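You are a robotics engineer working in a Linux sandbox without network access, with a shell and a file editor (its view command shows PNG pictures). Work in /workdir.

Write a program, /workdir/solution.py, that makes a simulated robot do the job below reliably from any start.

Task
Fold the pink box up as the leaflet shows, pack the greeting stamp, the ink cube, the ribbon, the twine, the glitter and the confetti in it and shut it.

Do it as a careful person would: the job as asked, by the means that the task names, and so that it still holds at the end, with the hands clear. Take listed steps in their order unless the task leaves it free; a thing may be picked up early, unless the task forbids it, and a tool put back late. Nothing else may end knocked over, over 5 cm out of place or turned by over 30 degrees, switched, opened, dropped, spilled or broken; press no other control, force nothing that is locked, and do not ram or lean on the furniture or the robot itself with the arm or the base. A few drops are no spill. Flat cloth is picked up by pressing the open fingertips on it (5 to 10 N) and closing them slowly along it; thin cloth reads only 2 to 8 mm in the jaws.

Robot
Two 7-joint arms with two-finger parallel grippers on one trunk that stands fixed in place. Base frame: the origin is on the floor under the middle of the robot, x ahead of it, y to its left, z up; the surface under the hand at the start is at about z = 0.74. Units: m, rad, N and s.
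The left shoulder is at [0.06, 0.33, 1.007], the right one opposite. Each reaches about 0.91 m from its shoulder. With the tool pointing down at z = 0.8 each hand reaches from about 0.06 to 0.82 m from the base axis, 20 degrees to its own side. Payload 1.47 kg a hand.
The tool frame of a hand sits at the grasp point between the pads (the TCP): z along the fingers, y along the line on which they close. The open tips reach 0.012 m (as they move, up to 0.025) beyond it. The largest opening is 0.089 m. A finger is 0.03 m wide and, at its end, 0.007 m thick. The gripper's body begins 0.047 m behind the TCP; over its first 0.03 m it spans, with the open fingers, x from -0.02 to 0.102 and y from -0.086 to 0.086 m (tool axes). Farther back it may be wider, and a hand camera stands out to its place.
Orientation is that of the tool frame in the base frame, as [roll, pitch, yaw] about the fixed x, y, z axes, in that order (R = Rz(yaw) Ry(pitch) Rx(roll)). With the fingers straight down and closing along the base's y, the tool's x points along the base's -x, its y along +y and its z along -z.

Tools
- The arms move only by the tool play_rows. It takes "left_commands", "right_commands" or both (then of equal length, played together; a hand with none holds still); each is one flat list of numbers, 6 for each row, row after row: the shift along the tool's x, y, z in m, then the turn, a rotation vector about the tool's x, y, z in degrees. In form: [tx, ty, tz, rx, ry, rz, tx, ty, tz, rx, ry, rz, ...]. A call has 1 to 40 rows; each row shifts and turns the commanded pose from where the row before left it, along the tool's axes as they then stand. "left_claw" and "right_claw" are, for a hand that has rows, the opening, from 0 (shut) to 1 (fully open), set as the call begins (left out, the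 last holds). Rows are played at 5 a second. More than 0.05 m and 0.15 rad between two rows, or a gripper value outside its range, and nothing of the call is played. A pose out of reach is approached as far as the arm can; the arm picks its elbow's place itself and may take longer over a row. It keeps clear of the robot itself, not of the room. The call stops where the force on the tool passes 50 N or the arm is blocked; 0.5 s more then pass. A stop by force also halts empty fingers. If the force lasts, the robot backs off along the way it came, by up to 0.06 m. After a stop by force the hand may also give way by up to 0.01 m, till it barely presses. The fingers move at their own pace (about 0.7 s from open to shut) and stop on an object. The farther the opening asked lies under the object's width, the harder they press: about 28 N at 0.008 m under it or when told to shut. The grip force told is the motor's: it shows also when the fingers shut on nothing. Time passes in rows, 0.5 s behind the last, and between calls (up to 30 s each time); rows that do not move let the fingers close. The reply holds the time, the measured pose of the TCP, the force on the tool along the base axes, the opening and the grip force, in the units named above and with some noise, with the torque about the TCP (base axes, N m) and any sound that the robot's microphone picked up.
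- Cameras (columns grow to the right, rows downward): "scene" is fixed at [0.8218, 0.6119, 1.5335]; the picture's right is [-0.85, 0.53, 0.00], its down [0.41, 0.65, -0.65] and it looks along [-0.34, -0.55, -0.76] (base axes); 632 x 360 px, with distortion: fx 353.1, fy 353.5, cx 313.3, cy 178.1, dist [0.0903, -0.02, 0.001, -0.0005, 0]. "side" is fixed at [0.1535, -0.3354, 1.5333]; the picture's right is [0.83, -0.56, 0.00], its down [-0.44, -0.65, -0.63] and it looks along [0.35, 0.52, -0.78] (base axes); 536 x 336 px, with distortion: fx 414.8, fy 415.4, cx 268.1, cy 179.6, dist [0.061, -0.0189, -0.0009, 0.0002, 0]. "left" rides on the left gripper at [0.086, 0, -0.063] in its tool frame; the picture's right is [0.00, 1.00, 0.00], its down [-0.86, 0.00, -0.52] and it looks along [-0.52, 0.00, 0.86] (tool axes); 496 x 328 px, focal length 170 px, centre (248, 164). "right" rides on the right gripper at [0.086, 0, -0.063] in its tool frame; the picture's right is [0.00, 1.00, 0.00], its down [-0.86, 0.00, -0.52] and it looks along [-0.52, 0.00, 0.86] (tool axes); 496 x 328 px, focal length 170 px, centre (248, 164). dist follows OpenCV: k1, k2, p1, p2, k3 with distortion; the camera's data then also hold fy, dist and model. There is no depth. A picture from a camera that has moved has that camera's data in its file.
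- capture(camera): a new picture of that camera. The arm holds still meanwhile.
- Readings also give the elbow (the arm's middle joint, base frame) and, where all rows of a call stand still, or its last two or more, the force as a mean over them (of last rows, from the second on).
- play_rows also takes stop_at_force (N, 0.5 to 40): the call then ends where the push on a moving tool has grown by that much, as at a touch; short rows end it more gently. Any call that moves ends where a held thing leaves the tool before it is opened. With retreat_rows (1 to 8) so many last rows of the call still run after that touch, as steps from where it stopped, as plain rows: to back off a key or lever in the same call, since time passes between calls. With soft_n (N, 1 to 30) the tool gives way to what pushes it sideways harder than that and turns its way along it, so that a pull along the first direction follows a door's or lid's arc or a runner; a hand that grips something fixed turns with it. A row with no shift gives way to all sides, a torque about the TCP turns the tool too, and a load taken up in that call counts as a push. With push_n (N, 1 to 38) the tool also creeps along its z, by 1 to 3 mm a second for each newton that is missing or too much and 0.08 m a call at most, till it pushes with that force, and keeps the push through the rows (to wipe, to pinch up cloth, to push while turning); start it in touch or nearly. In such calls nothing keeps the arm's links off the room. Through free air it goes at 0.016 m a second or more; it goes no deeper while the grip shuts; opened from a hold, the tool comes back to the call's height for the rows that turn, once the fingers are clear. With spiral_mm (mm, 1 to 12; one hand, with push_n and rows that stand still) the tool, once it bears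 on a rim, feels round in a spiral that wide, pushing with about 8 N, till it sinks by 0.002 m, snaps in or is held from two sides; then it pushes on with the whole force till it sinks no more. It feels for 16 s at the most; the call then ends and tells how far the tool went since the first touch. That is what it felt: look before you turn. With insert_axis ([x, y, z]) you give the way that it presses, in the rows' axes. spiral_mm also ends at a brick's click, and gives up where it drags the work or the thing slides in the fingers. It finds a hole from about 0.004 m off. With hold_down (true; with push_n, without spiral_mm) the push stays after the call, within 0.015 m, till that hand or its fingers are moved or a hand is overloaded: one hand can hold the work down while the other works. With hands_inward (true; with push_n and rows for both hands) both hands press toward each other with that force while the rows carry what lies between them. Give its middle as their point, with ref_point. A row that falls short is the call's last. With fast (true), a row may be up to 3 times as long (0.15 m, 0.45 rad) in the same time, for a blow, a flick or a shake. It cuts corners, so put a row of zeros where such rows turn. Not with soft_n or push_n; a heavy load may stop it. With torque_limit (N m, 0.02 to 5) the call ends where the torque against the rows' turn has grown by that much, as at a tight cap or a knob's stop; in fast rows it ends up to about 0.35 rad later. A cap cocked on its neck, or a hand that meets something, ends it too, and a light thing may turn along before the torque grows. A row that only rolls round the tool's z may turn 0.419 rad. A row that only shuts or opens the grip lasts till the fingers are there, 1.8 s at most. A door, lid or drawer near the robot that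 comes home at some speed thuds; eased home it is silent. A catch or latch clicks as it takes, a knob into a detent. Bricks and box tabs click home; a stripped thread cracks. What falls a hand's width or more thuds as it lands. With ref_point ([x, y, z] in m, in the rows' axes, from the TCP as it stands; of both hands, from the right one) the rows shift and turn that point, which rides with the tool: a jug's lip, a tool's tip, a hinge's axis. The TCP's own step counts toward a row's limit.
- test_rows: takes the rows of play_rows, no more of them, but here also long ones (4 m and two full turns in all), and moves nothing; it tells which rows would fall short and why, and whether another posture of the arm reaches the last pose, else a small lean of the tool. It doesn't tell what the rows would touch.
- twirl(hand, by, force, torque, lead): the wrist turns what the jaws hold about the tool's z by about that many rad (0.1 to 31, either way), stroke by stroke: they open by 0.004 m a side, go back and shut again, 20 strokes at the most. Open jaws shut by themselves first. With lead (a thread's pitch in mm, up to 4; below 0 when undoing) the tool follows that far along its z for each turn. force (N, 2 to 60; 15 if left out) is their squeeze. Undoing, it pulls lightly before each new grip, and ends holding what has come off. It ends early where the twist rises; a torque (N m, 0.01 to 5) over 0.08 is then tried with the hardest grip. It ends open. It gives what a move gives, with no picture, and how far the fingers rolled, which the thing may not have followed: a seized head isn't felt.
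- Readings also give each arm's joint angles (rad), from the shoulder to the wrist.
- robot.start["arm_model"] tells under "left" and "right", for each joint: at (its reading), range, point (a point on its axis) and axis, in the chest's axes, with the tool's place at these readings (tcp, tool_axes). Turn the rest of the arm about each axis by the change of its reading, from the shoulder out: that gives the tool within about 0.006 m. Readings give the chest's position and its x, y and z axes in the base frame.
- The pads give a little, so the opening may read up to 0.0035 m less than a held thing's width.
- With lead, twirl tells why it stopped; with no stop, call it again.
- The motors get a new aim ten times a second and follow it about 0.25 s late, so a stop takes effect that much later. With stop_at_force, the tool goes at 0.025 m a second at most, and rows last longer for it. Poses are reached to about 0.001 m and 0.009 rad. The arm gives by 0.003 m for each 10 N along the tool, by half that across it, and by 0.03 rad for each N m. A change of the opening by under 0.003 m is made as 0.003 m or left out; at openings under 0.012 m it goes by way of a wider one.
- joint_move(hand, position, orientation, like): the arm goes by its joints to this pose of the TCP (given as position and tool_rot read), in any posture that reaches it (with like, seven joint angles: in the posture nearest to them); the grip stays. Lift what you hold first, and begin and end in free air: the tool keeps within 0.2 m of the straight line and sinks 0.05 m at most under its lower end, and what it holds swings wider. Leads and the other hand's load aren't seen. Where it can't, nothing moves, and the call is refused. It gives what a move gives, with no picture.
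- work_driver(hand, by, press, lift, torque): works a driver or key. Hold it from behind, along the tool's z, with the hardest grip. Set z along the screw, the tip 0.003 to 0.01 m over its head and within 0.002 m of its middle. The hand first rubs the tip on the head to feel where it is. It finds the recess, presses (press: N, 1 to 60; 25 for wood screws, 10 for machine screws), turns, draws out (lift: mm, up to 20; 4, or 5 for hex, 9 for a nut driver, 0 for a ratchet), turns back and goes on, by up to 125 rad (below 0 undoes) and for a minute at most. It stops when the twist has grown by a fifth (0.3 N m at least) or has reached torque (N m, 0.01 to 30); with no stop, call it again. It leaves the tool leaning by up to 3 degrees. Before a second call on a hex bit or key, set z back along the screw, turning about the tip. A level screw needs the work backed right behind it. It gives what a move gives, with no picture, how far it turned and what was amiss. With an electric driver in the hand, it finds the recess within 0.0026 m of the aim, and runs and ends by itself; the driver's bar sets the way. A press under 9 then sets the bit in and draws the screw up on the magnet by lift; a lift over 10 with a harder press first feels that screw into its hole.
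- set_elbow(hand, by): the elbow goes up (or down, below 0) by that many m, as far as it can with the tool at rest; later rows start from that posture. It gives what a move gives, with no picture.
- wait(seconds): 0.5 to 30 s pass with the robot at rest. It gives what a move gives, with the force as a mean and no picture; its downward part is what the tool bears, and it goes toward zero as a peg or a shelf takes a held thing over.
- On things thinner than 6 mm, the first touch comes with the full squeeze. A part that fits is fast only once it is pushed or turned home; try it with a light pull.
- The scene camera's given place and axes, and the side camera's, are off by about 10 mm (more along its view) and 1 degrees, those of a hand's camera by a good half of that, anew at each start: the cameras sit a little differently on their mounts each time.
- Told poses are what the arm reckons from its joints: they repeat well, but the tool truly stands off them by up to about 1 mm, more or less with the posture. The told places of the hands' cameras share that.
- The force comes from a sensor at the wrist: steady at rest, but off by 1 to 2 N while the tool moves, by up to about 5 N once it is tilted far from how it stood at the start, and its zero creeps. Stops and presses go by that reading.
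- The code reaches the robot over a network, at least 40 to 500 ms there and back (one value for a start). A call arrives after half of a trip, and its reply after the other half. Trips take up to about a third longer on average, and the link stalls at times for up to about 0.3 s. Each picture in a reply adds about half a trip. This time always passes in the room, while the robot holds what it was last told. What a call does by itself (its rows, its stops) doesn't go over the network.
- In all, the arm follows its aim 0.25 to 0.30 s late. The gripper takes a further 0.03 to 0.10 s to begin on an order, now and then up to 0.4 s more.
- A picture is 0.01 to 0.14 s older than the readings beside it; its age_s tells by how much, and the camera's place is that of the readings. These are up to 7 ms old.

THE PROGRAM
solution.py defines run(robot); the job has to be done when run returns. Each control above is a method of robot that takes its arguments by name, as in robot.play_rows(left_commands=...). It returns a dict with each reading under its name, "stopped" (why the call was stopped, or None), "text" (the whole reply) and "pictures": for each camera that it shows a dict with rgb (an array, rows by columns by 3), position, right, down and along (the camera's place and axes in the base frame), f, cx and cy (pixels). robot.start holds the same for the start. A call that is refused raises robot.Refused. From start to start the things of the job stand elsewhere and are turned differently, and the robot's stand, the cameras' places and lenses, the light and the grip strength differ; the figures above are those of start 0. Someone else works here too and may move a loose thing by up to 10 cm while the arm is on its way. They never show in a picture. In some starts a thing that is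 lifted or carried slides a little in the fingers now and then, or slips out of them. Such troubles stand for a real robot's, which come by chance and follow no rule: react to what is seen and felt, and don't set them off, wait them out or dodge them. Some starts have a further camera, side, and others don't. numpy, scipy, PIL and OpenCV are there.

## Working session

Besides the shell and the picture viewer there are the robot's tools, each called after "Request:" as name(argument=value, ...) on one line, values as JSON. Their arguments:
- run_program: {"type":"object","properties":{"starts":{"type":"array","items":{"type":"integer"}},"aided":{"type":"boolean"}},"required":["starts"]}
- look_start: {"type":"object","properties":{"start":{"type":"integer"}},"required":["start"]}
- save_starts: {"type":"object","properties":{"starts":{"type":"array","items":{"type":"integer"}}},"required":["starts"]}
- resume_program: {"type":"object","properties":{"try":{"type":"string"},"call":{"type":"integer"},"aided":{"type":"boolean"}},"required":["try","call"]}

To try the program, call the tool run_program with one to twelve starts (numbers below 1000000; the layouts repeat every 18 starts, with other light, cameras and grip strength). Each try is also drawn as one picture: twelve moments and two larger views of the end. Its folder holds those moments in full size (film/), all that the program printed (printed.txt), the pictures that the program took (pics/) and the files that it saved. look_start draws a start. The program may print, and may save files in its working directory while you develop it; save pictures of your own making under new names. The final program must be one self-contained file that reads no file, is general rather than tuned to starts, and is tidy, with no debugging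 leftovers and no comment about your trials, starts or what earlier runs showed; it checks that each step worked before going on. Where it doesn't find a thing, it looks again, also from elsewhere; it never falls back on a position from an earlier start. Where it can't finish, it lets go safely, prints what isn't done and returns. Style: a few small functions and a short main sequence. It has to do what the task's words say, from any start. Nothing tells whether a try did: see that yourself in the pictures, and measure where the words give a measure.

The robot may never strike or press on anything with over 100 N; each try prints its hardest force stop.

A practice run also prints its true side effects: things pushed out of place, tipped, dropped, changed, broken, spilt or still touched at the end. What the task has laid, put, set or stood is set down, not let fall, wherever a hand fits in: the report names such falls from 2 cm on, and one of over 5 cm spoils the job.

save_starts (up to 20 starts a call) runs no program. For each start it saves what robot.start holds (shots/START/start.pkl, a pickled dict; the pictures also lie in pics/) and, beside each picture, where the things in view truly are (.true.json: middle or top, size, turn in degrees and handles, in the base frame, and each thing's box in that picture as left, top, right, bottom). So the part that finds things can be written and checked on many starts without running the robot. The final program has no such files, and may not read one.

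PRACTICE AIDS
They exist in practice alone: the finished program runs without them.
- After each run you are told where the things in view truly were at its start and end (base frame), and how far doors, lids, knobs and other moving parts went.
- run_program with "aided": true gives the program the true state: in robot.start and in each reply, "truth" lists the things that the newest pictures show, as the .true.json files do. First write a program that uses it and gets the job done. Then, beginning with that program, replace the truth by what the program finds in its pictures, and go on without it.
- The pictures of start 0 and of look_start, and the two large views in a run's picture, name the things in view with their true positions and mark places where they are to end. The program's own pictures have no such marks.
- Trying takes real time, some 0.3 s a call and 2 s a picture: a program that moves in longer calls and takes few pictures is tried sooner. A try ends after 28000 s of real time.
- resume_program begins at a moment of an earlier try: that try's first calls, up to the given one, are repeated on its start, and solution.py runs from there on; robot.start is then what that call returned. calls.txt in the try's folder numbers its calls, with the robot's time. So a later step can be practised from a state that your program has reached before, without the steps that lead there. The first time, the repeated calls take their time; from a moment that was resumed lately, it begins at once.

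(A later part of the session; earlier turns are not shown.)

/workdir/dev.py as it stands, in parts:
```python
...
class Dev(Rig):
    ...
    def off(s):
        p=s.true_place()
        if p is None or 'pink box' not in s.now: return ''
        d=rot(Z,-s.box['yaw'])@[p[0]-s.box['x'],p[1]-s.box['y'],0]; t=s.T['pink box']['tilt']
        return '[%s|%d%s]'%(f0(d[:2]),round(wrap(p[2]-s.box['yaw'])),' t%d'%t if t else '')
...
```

```bash
cd /workdir; cat src/f_fold.py src/h_shut.py
```

```text
# ---------------------------------------------------------------- folding

def other(hand):
    return LEFT if hand == RIGHT else RIGHT


def corner_at(point, R):
    """The pose with the lowest corner of the shut fingers at point."""
    down = -np.sign(R[2, :2]) * (np.abs(R[2, :2]) > 0.02)
    return tip_at(point - R[:, :2] @ (down * [15, 7]), R)


def expect(rig, name, low, high):
    if not low <= rig.box[name] <= high:
        raise Failed(f'the {name} stands at {rig.box[name]:.0f} degrees')


def hold_card(rig, hand, spot, R, ready):
    """Press the card on the table with one hand, while the other waits at `ready` and watches."""
    above = [corner_at(np.array([*spot, z]), R) for z in (110, 14, 8, -4)]
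    for _ in range(3):
        rig.approach({hand: above[0], other(hand): ready}, {hand: 0})
        rig.go(hand, above[:3])
        rig.touch(hand, above[3], 3)
        rig.bear_down(hand)
        if rig.look([other(hand)]) < 15:
            return
        rig.let_up(hand)
    raise Failed('the box could not be held down')


def lift_edge(rig, hand, finger, out, length, force, opening):
    """Press a fingertip against the edge of a flat panel and swing it up, then take it lower and stand it upright.

    finger(r, z) is the pose with the finger's face r from the hinge and its tip z over the table.
    """
    rig.go(hand, [finger(length + 7, z) for z in (70, 12, 6)], opening)
    floor = rig.touch(hand, finger(length + 7, -4)) - 5
    r = length - force / 1.7
    rig.go(hand, [finger(length + 7, floor), finger(r, floor)], step=4)
    r -= np.clip((force + 1 - out @ rig.force(hand)) / 1.7, -2, 3)
    rig.go(hand, [finger(r * cos(a), floor + r * sin(a) + 3 * min(a / 8, 1))
                  for a in (0, 2, 4, 6, 9, 12, 16, 20, 25, 30, 36, 42, 48, 55)])
    rig.go(hand, [finger(0.8 * length, 0.8 * length), finger(length + 7, 20), finger(length + 7, floor + 3)], step=12)
    rig.go(hand, [finger((length - 4) * cos(a), floor + max(length * sin(a) - 11, 2)) for a in range(13, 91, 7)], step=6)


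def raise_side(rig, hand):
    out = SIGN[hand] * X
    R = tool(90, 4, heading(out))

    def finger(r, z):
        return tip_at(out * (101.5 + r) + z * Z, R, 62, out)

    lift_edge(rig, hand, finger, out, 47.5, 12, 62)
    rig.go(hand, [finger(*p) for p in ((-11.5, 34), (-21.5, 33), (-29.5, 31))], step=12)
    rig.dwell(2)
    rig.go(hand, [finger(*p) for p in ((-1.5, 40), (23.5, 44), (33.5, 80))], step=15)
    rig.go(hand, [finger(50, 120)])


def bend_ear(rig, hand, out, crease):
    """Swing an ear in with one finger; to crease it, shut the jaws over it and the side."""
    inward = -SIGN[hand] * X
    hinge = -101.5 * inward + 63.3 * out + 8 * Z

    def pad(a):
        return (38 * (cos(a) * out + sin(a) * inward) - 1.5 * (cos(a) * inward - sin(a) * out)
                - 7 * inward * np.clip((100 - a) / 20, 0, 1))

    def pose(a, opening=49):
        return tip_at(hinge + pad(a), tool(90), opening, inward, -15 * out[1])

    def sweep(a, b):
        rig.go(hand, [pose(k) for k in np.linspace(a, b, abs(b - a) // 12 + 2)], 49)

    rig.go(hand, [shifted(pose(-42), 70 * Z), pose(-42)], 49)
    sweep(-42, 125 if crease else 100)
    for a in (142, 158, 172, 150) if crease else ():
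        gap = pad(a) @ inward + 1.5
        rig.go(hand, [pose(a, gap)] * 2, gap)
    sweep(*((125, 80) if crease else (100, 30)))
    rig.nudge(hand, 70 * Z)


def fold_side(rig, hand):
    """One side up and its ears in. The front ear is left to spring against the front wall."""
    s, side = SIGN[hand], hand + ' side'
    ready = tip_at([s * 130, 0, 130], tool(90))
    hold_card(rig, other(hand), (-s * 62, 0), tool(90 + 90 * s, 16, 90 + 90 * s), ready)
    for _ in range(3):
        raise_side(rig, hand)
        rig.look([hand], {side: (0, 25, 50, 75)})
        if rig.box[side] > 60:
            break
    expect(rig, side, 60, 100)
    bend_ear(rig, hand, Y, True)
    bend_ear(rig, hand, -Y, False)
    rig.let_up(other(hand))
    rig.go(hand, [ready])
    rig.look(HANDS, {hand + ' back ear': (0, 45, 90), hand + ' front ear': (0, 50)})
    expect(rig, hand + ' back ear', 65, 125)
    expect(rig, hand + ' front ear', 25, 80)


def start_front_crease(rig):
    """Lift the box by its sides and tip it on its nose, which bends the front panel up a little.

    The left hand keeps its side and holds the box down.
    """
    R = tool(90, 22, 90)
    grips = {hand: tip_at([s * 101.5, -3, 14], R, 3) for hand, s in SIGN.items()}
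    rig.approach({hand: shifted(grips[hand], [4 * s, 0, 100]) for hand, s in SIGN.items()}, dict.fromkeys(HANDS, 36))
    rig.move({hand: [shifted(grips[hand], [4 * s, 0, z]) for z in (70, 0)] for hand, s in SIGN.items()})
    rig.move({hand: [grips[hand]] * 2 for hand in HANDS}, dict.fromkeys(HANDS, 12))
    grips[LEFT] = shifted(grips[LEFT], (rig.touch(LEFT, shifted(grips[LEFT], -12 * Z)) - 12) * Z)
    rig.move({hand: [grips[hand]] * 3 for hand in HANDS}, dict.fromkeys(HANDS, 0))

    def held(hand, flare, pitch, lift=3):
        flared = turned(grips[hand], np.array([SIGN[hand] * 101.5, 0, 1.5]), Y, SIGN[hand] * flare)
        return shifted(turned(flared, np.array([0, -66.6, 1.5]), X, pitch), lift * Z)

    way = [(0, 0), (7, 0), (14, 0), (21, 3), *((28, a) for a in range(7, 43, 7)), (25, 49), (21, 55), (14, 55),
           (7, 55), (0, 55), *((0, a) for a in range(49, 0, -7)), (0, 0, 0)]
    rig.move({hand: [held(hand, *w) for w in way] for hand in HANDS})
    rig.grip(RIGHT, 40)
    rig.nudge(RIGHT, 90 * Z)
    rig.pressing[LEFT] = -12 * Z
    rig.nudge(LEFT, -12 * Z, rows=3)
    rig.keep_pushing(LEFT, 28)
    rig.box.update({'left side': 90, 'left front ear': 78, 'front wall': 14})


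def roll_front(rig):
    """With shut fingers, roll the front panel up, over the ears and down inside, and hold it there."""
    def finger(y, z, lean):
        return tip_at([15, y, z], rot(X, lean) @ tool(0, 2, 0))

    def rolled(a):
        lean, r, top = np.interp(a, [80, 120], [15, 0]), np.interp(a, [70, 110], [32, 38]), np.clip(a - 12, 0, 97)
        off = 1.5 + 7 * abs(cos(a + lean))
        return finger(-65 + 6.6 * sin(top) + r * sin(a) - off * cos(a),
                      48 + 6.6 * cos(top) + r * cos(a) + off * sin(a), lean)

    rig.travel({RIGHT: finger(-187, 100, 15)}, {RIGHT: 0})
    rig.look([RIGHT], {'front wall': (0, 14, 28)})
    rig.go(RIGHT, [finger(-187, 100, 15), finger(-187, 8, 15)])
    rig.go(RIGHT, [finger(y, z, 15) for y, z in ((-171, 8), (-147, 36), (-127, 56), (-102, 76))] + [rolled(0)], step=12)
    held = rig.measured(LEFT)[0]
    rig.go(RIGHT, [rolled(a) for a in range(0, 161, 10)])
    rig.dwell(2)
    rig.box.update({'front wall': 90, 'wall top': 95, 'inner wall': 45, 'right side': 90,
                    'left front ear': 90, 'right front ear': 90})
    rig.look(HANDS)
    for y, z, lean in ((-44, 12, -4), (-45, 5, -12), (-48, 1, -16)):
        rig.go(RIGHT, [finger(y + 7 * cos(lean), z + 7 * sin(lean), lean)], step=3)
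    rig.pressing[RIGHT] = -11 * Z
    rig.nudge(RIGHT, -6 * Z)
    rig.keep_pushing(RIGHT, 25)


def lock_front(rig):
    """Pinch the inner wall to the front wall at its foot, then press its tabs into their slots."""
    R = tool(180, 8, 180)

    def jaws(y, z, opening):
        return tip_at([-81, y, z], R, opening, -Y, 15)

    rig.let_up(LEFT, 30)
    rig.nudge(LEFT, [-100, -40, 110] * np.ones(3))
    rig.jump(LEFT, shifted(jaws(-73, 200, 46), -110 * X))
    rig.go(LEFT, [shifted(jaws(-73, 95, 46), -15 * X)], 46)
    rig.look([LEFT])
    rig.go(LEFT, [jaws(-73, z, 46) for z in (80, 14, 8)])
    floor = rig.touch(LEFT, jaws(-73, -2, 46)) - 1.7
    for opening in (27, 22, 17, 12, 7):
        rig.go(LEFT, [jaws(-68.1, floor, max(opening, 12))] * 3, opening)
    rig.grip(LEFT, 20)
    rig.go(LEFT, [jaws(-73, floor + 1, 30)] * 2, 30)
    rig.nudge(LEFT, 65 * Z)
    rig.go(LEFT, [tip_at([-81, -61, z], R, along=15) for z in (62, 58)], 0)
    rig.touch(LEFT, tip_at([-81, -61, 40], R, along=15), 3)
    for _ in range(4):
        if rig.clicks < 2:
            rig.nudge(LEFT, -2.5 * Z)
    rig.nudge(LEFT, 30 * Z)
    rig.go(LEFT, [tip_at([-170, -60, 170], R)])
    rig.let_up(RIGHT)
    rig.box.update({'wall top': 80, 'inner wall': 98})
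    if rig.clicks < 2:
        raise Failed('the tabs did not click into their slots')


def take_front_wall(rig, pitch):
    """Grip the front wall with the left hand. Gives the hand's pose for any pitch of the tray."""
    grip = tip_at([-44, -63.3, 9], tool(0, 25, 180), 9, along=-15)

    def pose(a, lift=0):
        return shifted(turned(grip, BACK_HINGE, X, -a), lift * Z)

    for _ in range(3):
        rig.approach({LEFT: backed(pose(pitch), 110)}, {LEFT: 40})
        rig.go(LEFT, [backed(pose(pitch), 110), pose(pitch)])
        rig.grip(LEFT, 0)
        if 6 < rig.opening(LEFT) < 15:
            return pose
        rig.grip(LEFT, 40)
        rig.go(LEFT, [backed(pose(pitch), 110)])
    raise Failed('the front wall could not be gripped')


def drag_box(rig, grip, stage):
    end, start = best_place(rig.table, stage), place_of(rig.box)
    way = np.linspace(start, end, int(np.abs((end - start) / [20, 20, 3]).max()) + 2)
    rig.go(LEFT, [moved_to(rig, grip, place) for place in way])
    rig.box.update(zip(PLACE, end))


def raise_back_wall(rig):
    """Stand the tray up on its back wall. It then rests tilted, on the lid."""
    rig.travel({RIGHT: tip_at([160, -60, 170], tool(0))})
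    rig.jump(LEFT, tip_at([-100, -63, 170], tool(0, 25, 180)))
    pose = take_front_wall(rig, 0)
    drag_box(rig, pose(0, 2), ON_LID)
    rig.go(LEFT, [pose(a, 2) for a in range(8, 89, 8)])
    rig.dwell(3)
    rig.go(LEFT, [pose(a, 1) for a in range(80, 47, -8)])
    rig.grip(LEFT, 35)
    rig.go(LEFT, [backed(pose(48), 80)])
    rig.box.update({'on lid': 1, 'back wall': 39})


def crease_lid_panel(rig, hand, name, place, R, force, fold, rest):
    """Swing a wing or the flap up with shut fingers and over to `fold`, from where it springs to `rest`."""
    _, out, distance, _ = PANELS[name]
    hinge = out * distance + place

    def finger(r, z, aside=0):
        return tip_at(hinge + out * r + z * Z + aside * X + 7 * R[:, 1] * np.sign(R[:, 1] @ out), R,
                      along=15 * np.sign(-R[2, 0]) * (abs(R[2, 0]) > 0.02))

    def over(a):
        return finger(27 * cos(a) + 1.5 * sin(a), 1.5 + 27 * sin(a) - 1.5 * cos(a), -20 * out[1])

    for _ in range(3):
        lift_edge(rig, hand, finger, out, 38, force, 0)
        rig.go(hand, [over(a) for a in np.linspace(90, fold, (fold - 90) // 9 + 2)], step=6)
        rig.dwell(3)
        rig.go(hand, [over(a) for a in np.linspace(fold, 50, 8)])
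        rig.nudge(hand, out * 15 + 90 * Z)
        rig.look([hand], {name: (0, rest / 2, rest)})
        if rig.box[name] > rest / 2:
            break
    expect(rig, name, rest - 25, rest + 25)


def crease_lid(rig):
    rig.travel({LEFT: tip_at([-130, 150, 200], tool(90, 10, 180)), RIGHT: tip_at([190, -40, 200], tool(45))})
    hold_card(rig, LEFT, (-45, 192), tool(180, 16, 180), tip_at([150, 195, 130], tool(90)))
    crease_lid_panel(rig, RIGHT, 'right wing', 195 * Y, tool(90, 2, 180), 12, 158, 88)
    rig.let_up(LEFT)
    hold_card(rig, RIGHT, (15, 170), tool(270, 28, 0), tip_at([-150, 195, 130], tool(90)))
    crease_lid_panel(rig, LEFT, 'left wing', 195 * Y, tool(90, 2, 0), 12, 158, 88)
    rig.travel({LEFT: tip_at([-60, 290, 100], tool(180, 8, 180))})
    crease_lid_panel(rig, LEFT, 'flap', -22 * X, rot(X, 2) @ tool(180, 8, 180), 15, 108, 56)
    rig.let_up(RIGHT)


def set_tray_down(rig):
    rig.move({LEFT: [tip_at([-100, 200, 200], tool(90, 10, 180))],
              RIGHT: [tip_at([170, 120, 170], tool(270, 10, 0)), tip_at([190, -60, 170], tool(270))]})
    rig.look([LEFT], {'back wall': (30, 39, 48)})
    pitch = rig.box['back wall']
    pose = take_front_wall(rig, pitch)
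    rig.go(LEFT, [pose(a) for a in np.linspace(pitch, 0, 7)])
    rig.box['on lid'] = 0
    drag_box(rig, pose(0, 1), PACKING)
    rig.go(LEFT, [pose(0)] * 2, 35)
    rig.go(LEFT, [backed(pose(0), 110)])
    rig.look([LEFT], {'back wall': (30, 39, 48)})


# ---------------------------------------------------------------- shutting the lid

def on_lid(angle, along, inside=0):
    """(y, z) of a point of the lid, which has been turned by `angle` on the upright back wall."""
    return np.array([66.6 - along * sin(angle) - inside * cos(angle), 48.6 + along * cos(angle) - inside * sin(angle)])


def shut_lid(rig):
    """The left hand's open jaws bring the lid over; the right hand backs the box, then tucks the flap in."""
    def right(y, z):
        return tip_at([0, y, z], rot(X, 25) @ tool(270), along=-15)

    def left(y, z, lean):
        Q = rot(X, -lean)
        return tip_at(np.array([0, y, z]) + 7 * Q @ Y, Q @ tool(180), 69, -Y)

    def raising(a, gap=0):
        lean = np.interp(a, [40, 90], [15, 35])
        return left(68.1 + 171 * cos(a) + gap - 22 * sin(lean), 171 * sin(a) - 22 * cos(lean), lean)

    def lowering(a):
        return left(*on_lid(a, np.interp(a, [0, 60], [100, 72]), -1.5), np.interp(a, [0, 40, 68], [35, 35, 26]))

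    def tucking(a):
        r = 28 - (a - 45) / 20
        return right(*on_lid(68, 122.9 + r * cos(a) + 1.5 * sin(a), r * sin(a) - 1.5 * cos(a)))

    rig.approach({LEFT: shifted(raising(39, 25), 110 * Z), RIGHT: right(-75, 130)}, {LEFT: 69, RIGHT: 0},
                 {'back wall': (28, 35, 42)})
    start = rig.box['back wall']
    rig.go(RIGHT, [right(-75, 130), right(-75, 40), right(-68.5, 40)])
    rig.go(LEFT, [shifted(raising(start, 20), 110 * Z), raising(start, 20)])
    rig.go(LEFT, [raising(a) for a in np.linspace(start, 90, 12)])
    rig.go(LEFT, [lowering(a) for a in (*range(15, 61, 5), 64, 68)])
    rig.go(RIGHT, [right(-100, 45), right(-100, 95), *(tucking(a) for a in range(45, 111, 5))])
    rig.nudge(RIGHT, [0, 8, 1] * np.ones(3), rows=3)
    rig.nudge(LEFT, -10 * Z, rows=3)
    rig.nudge(RIGHT, -30 * Y + 10 * Z, rows=3)
    rig.nudge(LEFT, -14 * Z, rows=5)
    rig.dwell(2)
    rig.nudge(LEFT, 5 * Y + 20 * Z, rows=4)
    rig.move({LEFT: [tip_at([0, 100, 190], tool(180))], RIGHT: [right(-120, 170)]})
    rig.box.update({'back wall': 90, 'lid': 90, 'flap': 90, 'left wing': 90, 'right wing': 90})
    rig.look(HANDS, {'lid': (45, 60, 75, 90)})
    expect(rig, 'lid', 82, 110)


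# ---------------------------------------------------------------- the job

STEPS = {'find the flat box': survey,
         'move it into place': place_blank,
         'fold the left side': lambda rig: fold_side(rig, LEFT),
         'fold the right side': lambda rig: fold_side(rig, RIGHT),
         'start the front crease': start_front_crease,
         'roll the front wall over': roll_front,
         'lock the front wall': lock_front,
         'raise the back wall': raise_back_wall,
         'crease the wings and the flap': crease_lid,
         'set the tray down': set_tray_down,
         'pack the supplies': pack,
         'shut the lid': shut_lid}
```

```bash
cd /workdir; cat src/g_pack.py dev.py build.py; ls runs | tail -5; cat runs/041*/log.txt | tail -80
```

```text
# ---------------------------------------------------------------- the supplies

# name: (width in the jaws, length, turns that look alike, colour of the top, place in the box)
ITEMS = {'greeting stamp': (28, 44, 180, (-0.1, 0.2), (4, -22)),
         'ink cube': (34, 34, 90, (0.6, -0.4), (-4, 27)),
         'ribbon': (48, 48, 0, (-0.05, 0.4), (-59, -22)),
         'twine': (48, 48, 0, (-0.5, 0.2), (59, 27)),
         'glitter': (40, 40, 0, (-0.03, 0.16), (63, -22)),
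         'confetti': (40, 40, 0, (0, -0.02), (-63, 27))}
WHITE = np.array([0.13, -0.25])
ITEM_HEIGHT, BOARD_HEIGHT = 19, 8


def top_kernels(name, yaw):
    """Masks for an item's top: its face, and its rim weighted by the direction in which that runs."""
    width, length, symmetry = ITEMS[name][:3]
    dx, dy = np.indices((61, 61)) - 30.
    if symmetry:
        u, v = np.abs(dx * cos(yaw) + dy * sin(yaw)) - length / 2, np.abs(dy * cos(yaw) - dx * sin(yaw)) - width / 2
        outside, normal = np.maximum(u, v), yaw + 90 * (v > u)
    else:
        outside, normal = np.hypot(dx, dy) - width / 2, heading([dx, dy])
    rim, face = np.exp(-outside ** 2), outside < 2
    return face / face.sum(), rim * cos(2 * normal) / rim.sum(), rim * sin(2 * normal) / rim.sum()


def locate(view, mounts, name, middle, radius, height, others=()):
    """The best match near `middle` for an item whose top is that high: its score, place and yaw."""
    offsets = np.indices((2 * radius + 61,) * 2).transpose(1, 2, 0) - radius - 30.
    grid = np.insert(offsets + middle[:2], 2, TABLE_Z + height, 2)
    colours = view.sample(np.dstack([view.magenta, -view.blue - 0.65 * view.magenta]), grid, mounts) - WHITE
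    picture = np.dstack([view.sample(np.log(view.rgb + 25.), grid, mounts), colours[..., 0]])
    gx, gy = np.gradient(cv2.GaussianBlur(picture, (0, 0), 1), axis=(0, 1))
    strength = (gx ** 2 + gy ** 2).sum(2) + 0.07 ** 2
    edges = (gx ** 2 - gy ** 2).sum(2) / strength, 2 * (gx * gy).sum(2) / strength
    symmetry, tint = ITEMS[name][2], np.array(ITEMS[name][3])
    seen = cv2.filter2D(colours, -1, top_kernels(name, 0)[0])
    depth = np.clip(seen @ tint / (tint @ tint), 0.5, 1.3)  # glare washes the colour out
    penalty = np.linalg.norm(seen - depth[..., None] * tint, axis=2) * (2 if tint @ tint < 0.04 else 1)
    penalty += (np.linalg.norm(offsets, axis=2) > radius)
    for place in others:
        penalty += np.linalg.norm((grid - place)[..., :2], axis=2) < 20
    matches = []
    for yaw in range(0, symmetry or 1, 4):
        score = sum(cv2.filter2D(e, -1, k) for e, k in zip(edges, top_kernels(name, yaw)[1:])) - penalty
        matches.append((score.max(), grid[np.unravel_index(score.argmax(), score.shape)], yaw))
    return max(matches, key=lambda match: match[0])


def in_box(rig, place):
    return (np.abs(rig.local((place, np.eye(3)))[0][:2]) < [101, 66]).all()


def packed_places(rig):
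    return [rig.world((np.array([*ITEMS[name][4], 0]), np.eye(3)))[0] for name in rig.packed]


def sight(rig, view, name, middle, radius):
    """The item's place (the middle of its top) and yaw, or None. How high its top is depends on where it lies."""
    _, place, _ = locate(view, rig.box, name, middle, radius, BOARD_HEIGHT + ITEM_HEIGHT, packed_places(rig))
    floor = 3 if in_box(rig, place) else BOARD_HEIGHT * (rig.table.room(place)[0] < 6)
    score, place, yaw = locate(view, rig.box, name, place, 10, floor + ITEM_HEIGHT, packed_places(rig))
    return (place, yaw) if score > 0.53 else None


def overlooking(rig, point, turn, height=210):
    """A pose of the right hand for a look at point, the camera `turn` from the arm's heading."""
    arm = (point - SHOULDER[RIGHT]) * [1, 1, 0]
    camera, reach = heading(arm) + turn, np.linalg.norm(arm)
    over = SHOULDER[RIGHT] + arm * np.clip(reach, 330, 660) / reach + 25 * rot(Z, camera) @ X
    return rig.local(tip_at([*over[:2], TABLE_Z + height], tool(camera)))


def find_item(rig, name):
    """Look over the board, the box and the table between them; note every loose item that is seen."""
    board, box = rig.table.board, box_frame(rig.box)[0]
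    for turn in (110, 20):
        for point in (board, box, (board + box) / 2):
            rig.travel({RIGHT: overlooking(rig, point, turn)}, {RIGHT: FULL_OPENING})
            view = rig.view(RIGHT)
            for item in ITEMS.keys() - rig.packed:
                rig.loose[item] = sight(rig, view, item, point, 150) or rig.loose.get(item)
            if rig.loose[name]:
                return
    raise Failed(f'the {name} was not found')


def plan_grasp(rig, name):
    """The width and the hand's orientation that keep it clear of its neighbours and within reach."""
    (place, yaw), (width, length, symmetry) = rig.loose[name], ITEMS[name][:3]
    arm = (place - SHOULDER[RIGHT])[:2]
    lean = max(np.linalg.norm(arm) - 690, 0) / 4.5
    things = packed_places(rig) + [seen[0] for item, seen in rig.loose.items() if seen and item != name]
    card = np.vstack(box_slabs(rig.box))

    def gap(points, obstacles):
        return np.linalg.norm((points[:, None] - np.reshape(obstacles, (-1, 3)))[..., :2], axis=2).min(initial=999)

    options = []
    for turn in range(0, 360, 90 if symmetry else 15):
        camera, jaws = yaw + turn, length if turn % 180 else width
        wrist, R = wrap(camera - heading(arm)), tool(camera)
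        fingers = place + np.array(list(product((-14, 0, 14), (jaws / 2 + 14, -jaws / 2 - 14), [0]))) @ R.T
        body = place + np.array([(105, 0, 0), (0, 70, 0), (0, -70, 0)]) @ R.T
        cramped = [32 - gap(fingers, things), 12 - gap(fingers, card[card[:, 2] > TABLE_Z + 10]),
                   40 - gap(body, card[card[:, 2] > TABLE_Z + 60]), 25 - rig.table.room(body)[1].min()]
        cost = (np.maximum(cramped, 0).sum() + abs(wrist - 90) / 30 + (jaws - width) / 8
                + 100 * (abs(wrist) > 150) + 3 * lean * (1 - abs(cos(wrist))))
        tilt = -np.clip(lean / cos(wrist), -18, 18) if abs(cos(wrist)) > 0.4 else 0
        options.append((cost, jaws, camera - rig.box['yaw'], tilt))
    return min(options)[1:]


def pick_up(rig, name):
    """Take the item from above. Tells the width and the hand's tilt, or None if it has to be found anew."""
    for _ in range(3):
        width, camera, tilt = plan_grasp(rig, name)
        place, yaw = rig.loose[name]
        top = rig.local((place, np.eye(3)))[0]
        rig.travel({RIGHT: tip_at([*top[:2], 100], tool(camera, tilt, camera), width)}, {RIGHT: width + 40})
        seen = rig.loose[name] = sight(rig, rig.view(RIGHT), name, place, 80)
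        if not seen:
            return None
        if np.linalg.norm(seen[0] - place) < 15 and abs(wrap(4 * (seen[1] - yaw))) < 30:
            break
    top, R = rig.local((seen[0], np.eye(3)))[0], tool(camera, tilt, camera)
    opening = width + (10 if in_box(rig, place) else 20)

    def tips(z):
        return tip_at([*top[:2], z + 15 * sin(abs(tilt))], R, opening)

    rig.loose[name] = None
    rig.go(RIGHT, [tips(90), tips(top[2] + (32 if in_box(rig, place) else 8))], opening)
    if not rig.go(RIGHT, [tips(top[2] - 12)], step=4, stop_at_force=3) and rig.touch(RIGHT, tips(-5)) < 20:
        rig.nudge(RIGHT, (tip_length(width) - tip_length(opening) + 2.5) * Z)
        rig.grip(RIGHT, width - 8)
        if abs(rig.opening(RIGHT) - width) < 5:
            return width, tilt
        rig.grip(RIGHT, opening)
    rig.go(RIGHT, [tips(100)])
    return None


def put_in(rig, name, width, tilt):
    """Carry the item low over the side wall and set it down in its place. Tells whether it got there."""
    R = tool(270, tilt, 270)

    def at(x, y, z):
        return tip_at([x, y, z + 15 * sin(abs(tilt))], R, width)

    p, Q = rig.pose(RIGHT)
    rig.go(RIGHT, [(np.array([*p[:2], at(0, 0, 64)[0][2]]), Q)])
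    if p[0] > 150:
        rig.travel({RIGHT: at(190, np.clip(p[1], -30, 10), 64)})
    spot = ITEMS[name][4]
    for _ in range(3):
        rig.approach({RIGHT: at(*spot, 64)})
        rig.go(RIGHT, [at(*spot, 64)])
        if rig.opening(RIGHT) < width - 5:
            return False
        if not rig.go(RIGHT, [at(*spot, 14)], step=4, stop_at_force=3):
            rig.touch(RIGHT, at(*spot, -3))
            arrived = rig.opening(RIGHT) > width - 5
            rig.grip(RIGHT, width + 7)
            rig.go(RIGHT, [at(*spot, 90)])
            return arrived
        rig.go(RIGHT, [at(*spot, 64)])
    raise Failed(f'there is no room for the {name}')


def pack_item(rig, name):
    for _ in range(6):
        if not rig.loose.get(name):
            find_item(rig, name)
        grasp = pick_up(rig, name)
        if grasp and put_in(rig, name, *grasp):
            rig.packed.add(name)
            rig.box['packed'] = 1
            return
    raise Failed(f'the {name} could not be packed')


def pack(rig):
    rig.travel({LEFT: tip_at([-200, 60, 200], tool(90, 10, 180))})
    for name in ITEMS:
        pack_item(rig, name)




# ================= development harness
import pickle, zlib, base64, time, traceback
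LOG=open('log.txt','w')
def log(*a): print(*a,file=LOG,flush=True)
f0=lambda v:','.join('%d'%round(x) for x in v)
SHORT={'pink box '+k:''.join(w[0] for w in k.replace('left wing','l l w').replace('right wing','r l w').replace('flap','l f').split()) for k in PANELS}
class Dev(Rig):
    def __init__(s,robot,n=0):
        s.n=n; s.T={}; s.ang={}; s.q={}; s.pos={}; s.cpu=time.process_time()
        if 'left_position' not in robot.start:
            robot.start.update(robot.wait(seconds=0.5)); s.n+=1
        Rig.__init__(s,robot); s.truth(robot.start)
    def true_place(s):
        t=s.T.get('pink box')
        if not t: return None
        c=np.array(t['centre'])*1000; a=t['yaw']
        if (t['tilt'] or 0)>5:
            if 'pink box back wall' not in s.now: return None
            c=np.array(s.T['pink box back wall']['pivot'])*1000-rot(Z,a)@[0,66.6,0]
        return np.array([c[0],c[1],a])
    def off(s):
        p=s.true_place()
        if p is None or 'pink box' not in s.now: return ''
        d=rot(Z,-s.box['yaw'])@[p[0]-s.box['x'],p[1]-s.box['y'],0]; t=s.T['pink box']['tilt']
        return '[%s|%d%s]'%(f0(d[:2]),round(wrap(p[2]-s.box['yaw'])),' t%d'%t if t else '')
    def truth(s,r):
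        o=[]; s.now=set()
        for t in sorted(r.get('truth',[]),key=lambda t:t['name']):
            s.T[t['name']]=t; s.now.add(t['name'])
            if 'now' in t:
                k=''.join(w[0] for w in t['name'].split()[2:])
                if abs(t['now']-s.ang.get(k,0))>2.5: s.ang[k]=t['now']; o.append('%s=%.0f'%(k,t['now']))
            elif t['name'] in ITEMS:
                c=np.array(t['centre'])*1000
                if t['name'] in s.pos and np.linalg.norm(c-s.pos[t['name']])>3: o.append('%s(%s)'%(t['name'][:3],f0(s.local((c,np.eye(3)))[0])))
                if t['name'] not in s.pos or np.linalg.norm(c-s.pos[t['name']])>3: s.pos[t['name']]=c
        return ' '.join(o)
    def call(s,name,**a):
        s.n+=1; Rig.call(s,name,**a); o=[str(s.n)]
        for h in HANDS:
            if h+'_commands' in a or a.get('hand')==h:
                p,R=s.local(s.measured(h)); e=p-s.pose(h)[0]; q=np.array(s.last[h+'_joint angles'])
                o+=[h[0].upper(),f0(p+R[:,2]*tip_length(s.opening(h)))]
                if name=='play_rows' and np.linalg.norm(e)>2.5 and not s.last['stopped']: o.append('e'+f0(e))
                an=np.degrees(np.linalg.norm(turn_between(R,s.pose(h)[1])))
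                if name=='play_rows' and an>3 and not s.last['stopped']: o.append('a%d'%an)
                if np.linalg.norm(s.force(h))>2.5: o.append('F'+f0(s.force(h)))
                if h+'_claw' in a: o.append('w%.0f'%s.opening(h))
                if np.abs(q-s.q.get(h,99))[:6].max()>0.6: s.q[h]=q; o.append('q'+','.join('%.1f'%x for x in q))
        if name=='wait': o.append('wait')
        o.append(s.truth(s.last)); off=s.off()
        if off and off!=getattr(s,'lastoff',0): o.append(off); s.lastoff=off
        extra=[l[:130] for l in s.last['text'].split('\n') if l and not l.startswith(('left_','right_','chest','time_s','stops so far')) and 'allow a turn' not in l and 'changed by as much' not in l]
        if s.last['stopped']: o.append('STOP' if 'stop_at_force' in a and 'limit' not in s.last['stopped'] else 'STOP '+s.last['stopped'][:70]); extra=[l for l in extra if not l.startswith('stopped')]
        log(' '.join(x for x in o+extra if x))
    def view(s,camera):
        r=s.robot.capture(camera=camera); s.n+=1; s.pend=getattr(s,'pend','')[-30:]+' %d%s %s'%(s.n,camera[0].upper(),s.truth(r))
        v=View(camera,r['pictures'][camera],s.colours.get(camera)); s.colours[camera]=v.table; s.seen=(getattr(s,'seen',[])+[v])[-2:]
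        pickle.dump((camera,dict(r['pictures'][camera]),dict(s.box),dict(s.ang),s.true_place(),dict(s.T),v.table),open('shot_%03d.pkl'%s.n,'wb'))
        return v
    def look(s,hands,angles=None):
        t=time.process_time()
        if getattr(type(s.robot),'mock',0):
            for k,v in (angles or {}).items(): s.box[k]=v[-1] if k!='back wall' else 39
            return 0
        try: d=Rig.look(s,hands,angles)
        except Failed: log('  LOOK FAILED',s.pend,s.off(),'mis %.3f'%misfit(s.seen[-len(hands):],s.box)); s.pend=''; raise
        log('  look',s.pend,'d%.0f'%d,s.off(),'mis %.3f'%misfit(s.seen[-len(hands):],s.box),*['%s:%.0f'%(k,s.box[k]) for k in angles or {}],'%.1fs'%(time.process_time()-t)); s.pend=''; s.lastoff=s.off()
        return d
    def save(s,k):
        d={a:v for a,v in s.__dict__.items() if a not in('robot','last','table','seen','shots')}; d['table']=s.table and s.table.__dict__
        open('state_%d.pkl'%k,'wb').write(zlib.compress(pickle.dumps(d)))
_sight=sight
def sight(rig,view,name,middle,radius):
    r=_sight(rig,view,name,middle,radius)
    if radius<100 or not r: log('  sight',rig.n,name[:4],r and name in rig.T and (f0((r[0]-np.array(rig.T[name]['centre'])*1000)[:2]),round(r[0][2]-740),round(wrap(4*(r[1]-rig.T[name]['yaw']))/4) if ITEMS[name][2] else ''))
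    return r
def run(robot):
    rig=Dev(robot,RESUME_CALL); first=RESUME_STEP
    if STATE:
        n=rig.n; d=pickle.loads(zlib.decompress(base64.b64decode(STATE))); t=d.pop('table'); rig.__dict__.update(d); rig.box.setdefault('packed',0); rig.n=n; rig.truth(robot.start)
        rig.table=Table.__new__(Table); rig.table.__dict__.update(t)
    for k,(name,step) in list(enumerate(STEPS.items()))[first:LAST_STEP+1]:
        rig.save(k); log('== %d %s (call %d, t=%.0f) at %s'%(k,name,rig.n,rig.last['time_s'],f0(place_of(rig.box))),rig.off())
        try: step(rig)
        except Exception as e:
            log('FAILED',repr(e),'' if isinstance(e,Failed) else traceback.format_exc()); print('FAILED',k,name,e,'call',rig.n)
            for c in ('scene','left','right'): robot.capture(camera=c)
            return
    rig.save(k+1); log('== end (call %d, t=%.0f)'%(rig.n,rig.last['time_s']),rig.off()); print('DONE')
"build.py [RUN STEP] [last=N] [extra.py]"
import sys,glob,base64,zlib,pickle
a=[x for x in sys.argv[1:] if not x.endswith('.py') and not x.startswith('last=')]
last=int(([x[5:] for x in sys.argv if x.startswith('last=')] or [99])[0])
s=''.join(open(f).read() for f in sorted(glob.glob('src/*.py')))+open('dev.py').read()
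for x in sys.argv[1:]:
    if x.endswith('.py'): s+=open(x).read()
st,k,n=None,0,0
if a:
    run=sorted(glob.glob('runs/'+a[0]+'*'))[-1]; k=int(a[1]); raw=open(f'{run}/state_{k}.pkl','rb').read(); st=base64.b64encode(raw); n=pickle.loads(zlib.decompress(raw))['n']
    print('resume',run,'call',n)
open('solution.py','w').write(s+f'\nRESUME_STEP,RESUME_CALL,LAST_STEP={k},{n},{last}\nSTATE={st!r}\n')
037_start8
038_start22
039_start22
040_start22
041_start22
267 R 362,44,35 w68
268 R 363,44,15
269 R 363,44,8 STOP
270 R 362,44,15
271 R 362,44,10 w48
272 R 363,43,63 rib(360,42,71)
273 R 189,9,64 rib(189,7,71)
274 R -59,-22,64 q1.0,0.8,0.1,1.4,-0.1,1.0,-2.1 rib(-59,-25,72)
  look  266R  275R  d2 [-1,-2|0] mis 0.058 0.1s
276 R -59,-22,64
277 R -59,-22,14 rib(-59,-24,22)
278 R -59,-22,5 rib(-59,-24,13) STOP
279 R -59,-22,6 w55 [-2,-3|0]
280 R -59,-22,90
281 R 361,135,112 w88
  sight 282 twin ('2,-2', 27, '')
283 R 362,134,35 w68 q0.5,0.4,-0.3,2.0,0.2,0.7,-1.6
284 R 362,135,14
285 R 362,135,8 STOP
286 R 362,135,15
287 R 362,135,11 w48
288 R 362,134,64 twi(361,134,72)
289 R 190,10,64 twi(190,8,72)
290 R 59,27,64 twi(59,25,72)
  look  282R  291R  d3 [1,-1|0] mis 0.018 0.1s
292 R 59,27,64
293 R 59,26,14 twi(59,25,22)
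294 R 59,26,5 twi(59,25,13) STOP
295 R 59,26,6 w55 gre(10,-21,12) [3,0|0]
296 R 59,28,92
297 R 453,42,109 w80
  sight 298 glit ('2,-1', 27, '')
299 R 453,41,36 w60
300 R 453,41,15
301 R 453,41,8 STOP
302 R 453,41,14
303 R 452,40,11 w40
304 R 453,40,64 gli(452,40,71)
305 R 189,11,63 gli(190,10,69)
306 R 63,-23,64 gli(63,-23,70)
  look  298R  307R  d2 [1,-2|0] mis 0.030 0.1s
308 R 63,-22,64 gli(63,-22,71)
309 R 62,-21,15 gli(62,-22,22)
310 R 62,-21,14 STOP
311 R 62,-21,15 w47 gli(62,-22,12)
312 R 64,-23,90
313 R 454,128,109 w80
  sight 314 conf ('2,-1', 27, '')
315 R 453,130,35 w60
316 R 453,131,15
317 R 453,131,8 STOP
318 R 453,131,14
319 R 453,130,11 w40
320 R 453,130,64 con(452,130,70)
321 R 189,9,64 con(189,8,70)
322 R -63,26,64 q0.9,0.9,0.2,1.1,-0.1,1.1,-2.2 con(-62,25,70)
  look  314R  323R  d3 [-2,0|0] mis 0.034 0.2s
324 R -63,27,64
325 R -63,27,14 con(-63,27,21)
326 R -63,27,6 con(-63,27,12) STOP
327 R -63,27,7 w47
328 R -63,27,91
== 11 shut the lid (call 328, t=627) at 406,177,-86 [-2,0|0]
329 L 0,260,185 w69 q0.1,1.0,0.3,0.7,-0.2,1.8,1.9 R 0,-88,123 w0 q1.2,0.3,0.0,2.0,-0.6,0.8,-1.6
  look  330L  331R  d3 [-1,-2|1] mis 0.056 back wall:35 0.3s
332 R 0,-82,34 ink(-4,26,12) rib(-58,-22,12) twi(57,26,12) [-1,1|1]
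333 L 1,263,68
334 L 1,90,130 F0,3,0 q-0.1,0.6,0.5,1.5,-0.0,1.6,2.0 con(-63,28,17) gli(60,-18,14) gre(6,-19,15) ink(-5,27,17) l=6 rib(-59,-21,15) twi(57,27,17) [-2,3|1 t3]
335 L 1,38,60 F0,1,2 con(-62,26,12) gre(7,-21,12) ink(-5,26,12) bw=90 l=66 rib(-59,-23,12) twi(57,25,12) [-2,1|0]
336 R 0,-64,64 F0,-3,0 bw=88 l=69 lf=102
337 R 1,-56,64 F-1,-3,0 lf=115 [-1,2|1]
338 L 1,40,54 e1,2,5 F-2,5,10 l=76
339 R 1,-85,75 lf=94 [-1,1|0]
340 L 2,38,42 l=85 [-1,0|0] STOP stopped in row 4 (left hand): the held thing left the tool; the comman
341 L 1,38,36 F1,0,4 l=91 lf=89
342 wait [-1,1|0]
343 L 0,43,54
344 L 0,100,195 q-0.2,0.0,0.5,2.1,-0.0,1.1,2.0 R 2,-134,164
  look  345L  346R  d1 [-1,0|-1] mis 0.038 lid:89 0.4s
== end (call 346, t=662) [-1,0|-1]
```

```bash
cd /workdir; ls runs/041_start22 | grep -v shot_ ; ls runs/041_start22/film; python3 build.py; cat tab.py | head -30; python3 -c "
import off
print(off.LAY if hasattr(off,'LAY') else '')" 2>/dev/null | head -30
```

```text
calls.txt
film
film.png
log.txt
pics
printed.txt
solution.py
state_10.pkl
state_11.pkl
state_12.pkl
00_24s.png
01_48s.png
02_74s.png
03_104s.png
04_137s.png
05_178s.png
06_223s.png
07_276s.png
08_344s.png
09_452s.png
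10_559s.png
11_663s.png
import json,pickle,glob
import numpy as np
from collections import defaultdict
from scipy.spatial.transform import Rotation as Ro
names=set()
np.set_printoptions(precision=3,suppress=True,linewidth=200)
D=defaultdict(list)
for i in range(18):
    T={}
    for f in glob.glob(f'shots/{i}/pics/*.true.json'):
        for t in json.load(open(f))['things']: T[t['name']]=t
    names|=set(T)
    s=pickle.load(open(f'shots/{i}/start.pkl','rb'))
    b=T['pink box']
    pb=T.get('project board',{})
    print(i,b['centre'],b['yaw'],'board',pb.get('centre'),pb.get('yaw'),[n[9:] for n in T if n.startswith('pink')])
    a=np.radians(b['yaw']); c=np.array(b['centre']); R=np.array([[np.cos(a),np.sin(a),0],[-np.sin(a),np.cos(a),0],[0,0,1]])
    for n,t in T.items():
        if n.startswith('pink') and 'pivot' in t:
            D[n].append(np.r_[R@(np.array(t['centre'])-c),R@(np.array(t['pivot'])-c),R@np.array(t['axis']), R@(np.array(t['handles'][0])-c) if 'handles' in t else [0,0,0]])
            D[n+'so']=t['shut_open']
    print('    ',[(n,t['centre'][:2]) for n,t in T.items() if not n.startswith('pink')])
print(names)
np.set_printoptions(precision=1,suppress=True,linewidth=200)
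for n,v in D.items():
    if not n.endswith('so'): print(n,len(v),np.median(v,0)*1000,np.std(v,0).max()*1000,D[n+'so'])
[(427, 223, -42), (462, 108, -55), (522, 199, -72), (541, 283, 10), (463, 192, -88), (544, 278, -25), (600, 201, -50), (485, 143, -83), (400, 178, -58), (427, 138, -10), (386, 184, -96), (514, 93, -75), (608, 210, 14), (572, 280, 41), (537, 252, -15), (464, 157, -107), (478, 109, 98), (546, 185, 4)]
```

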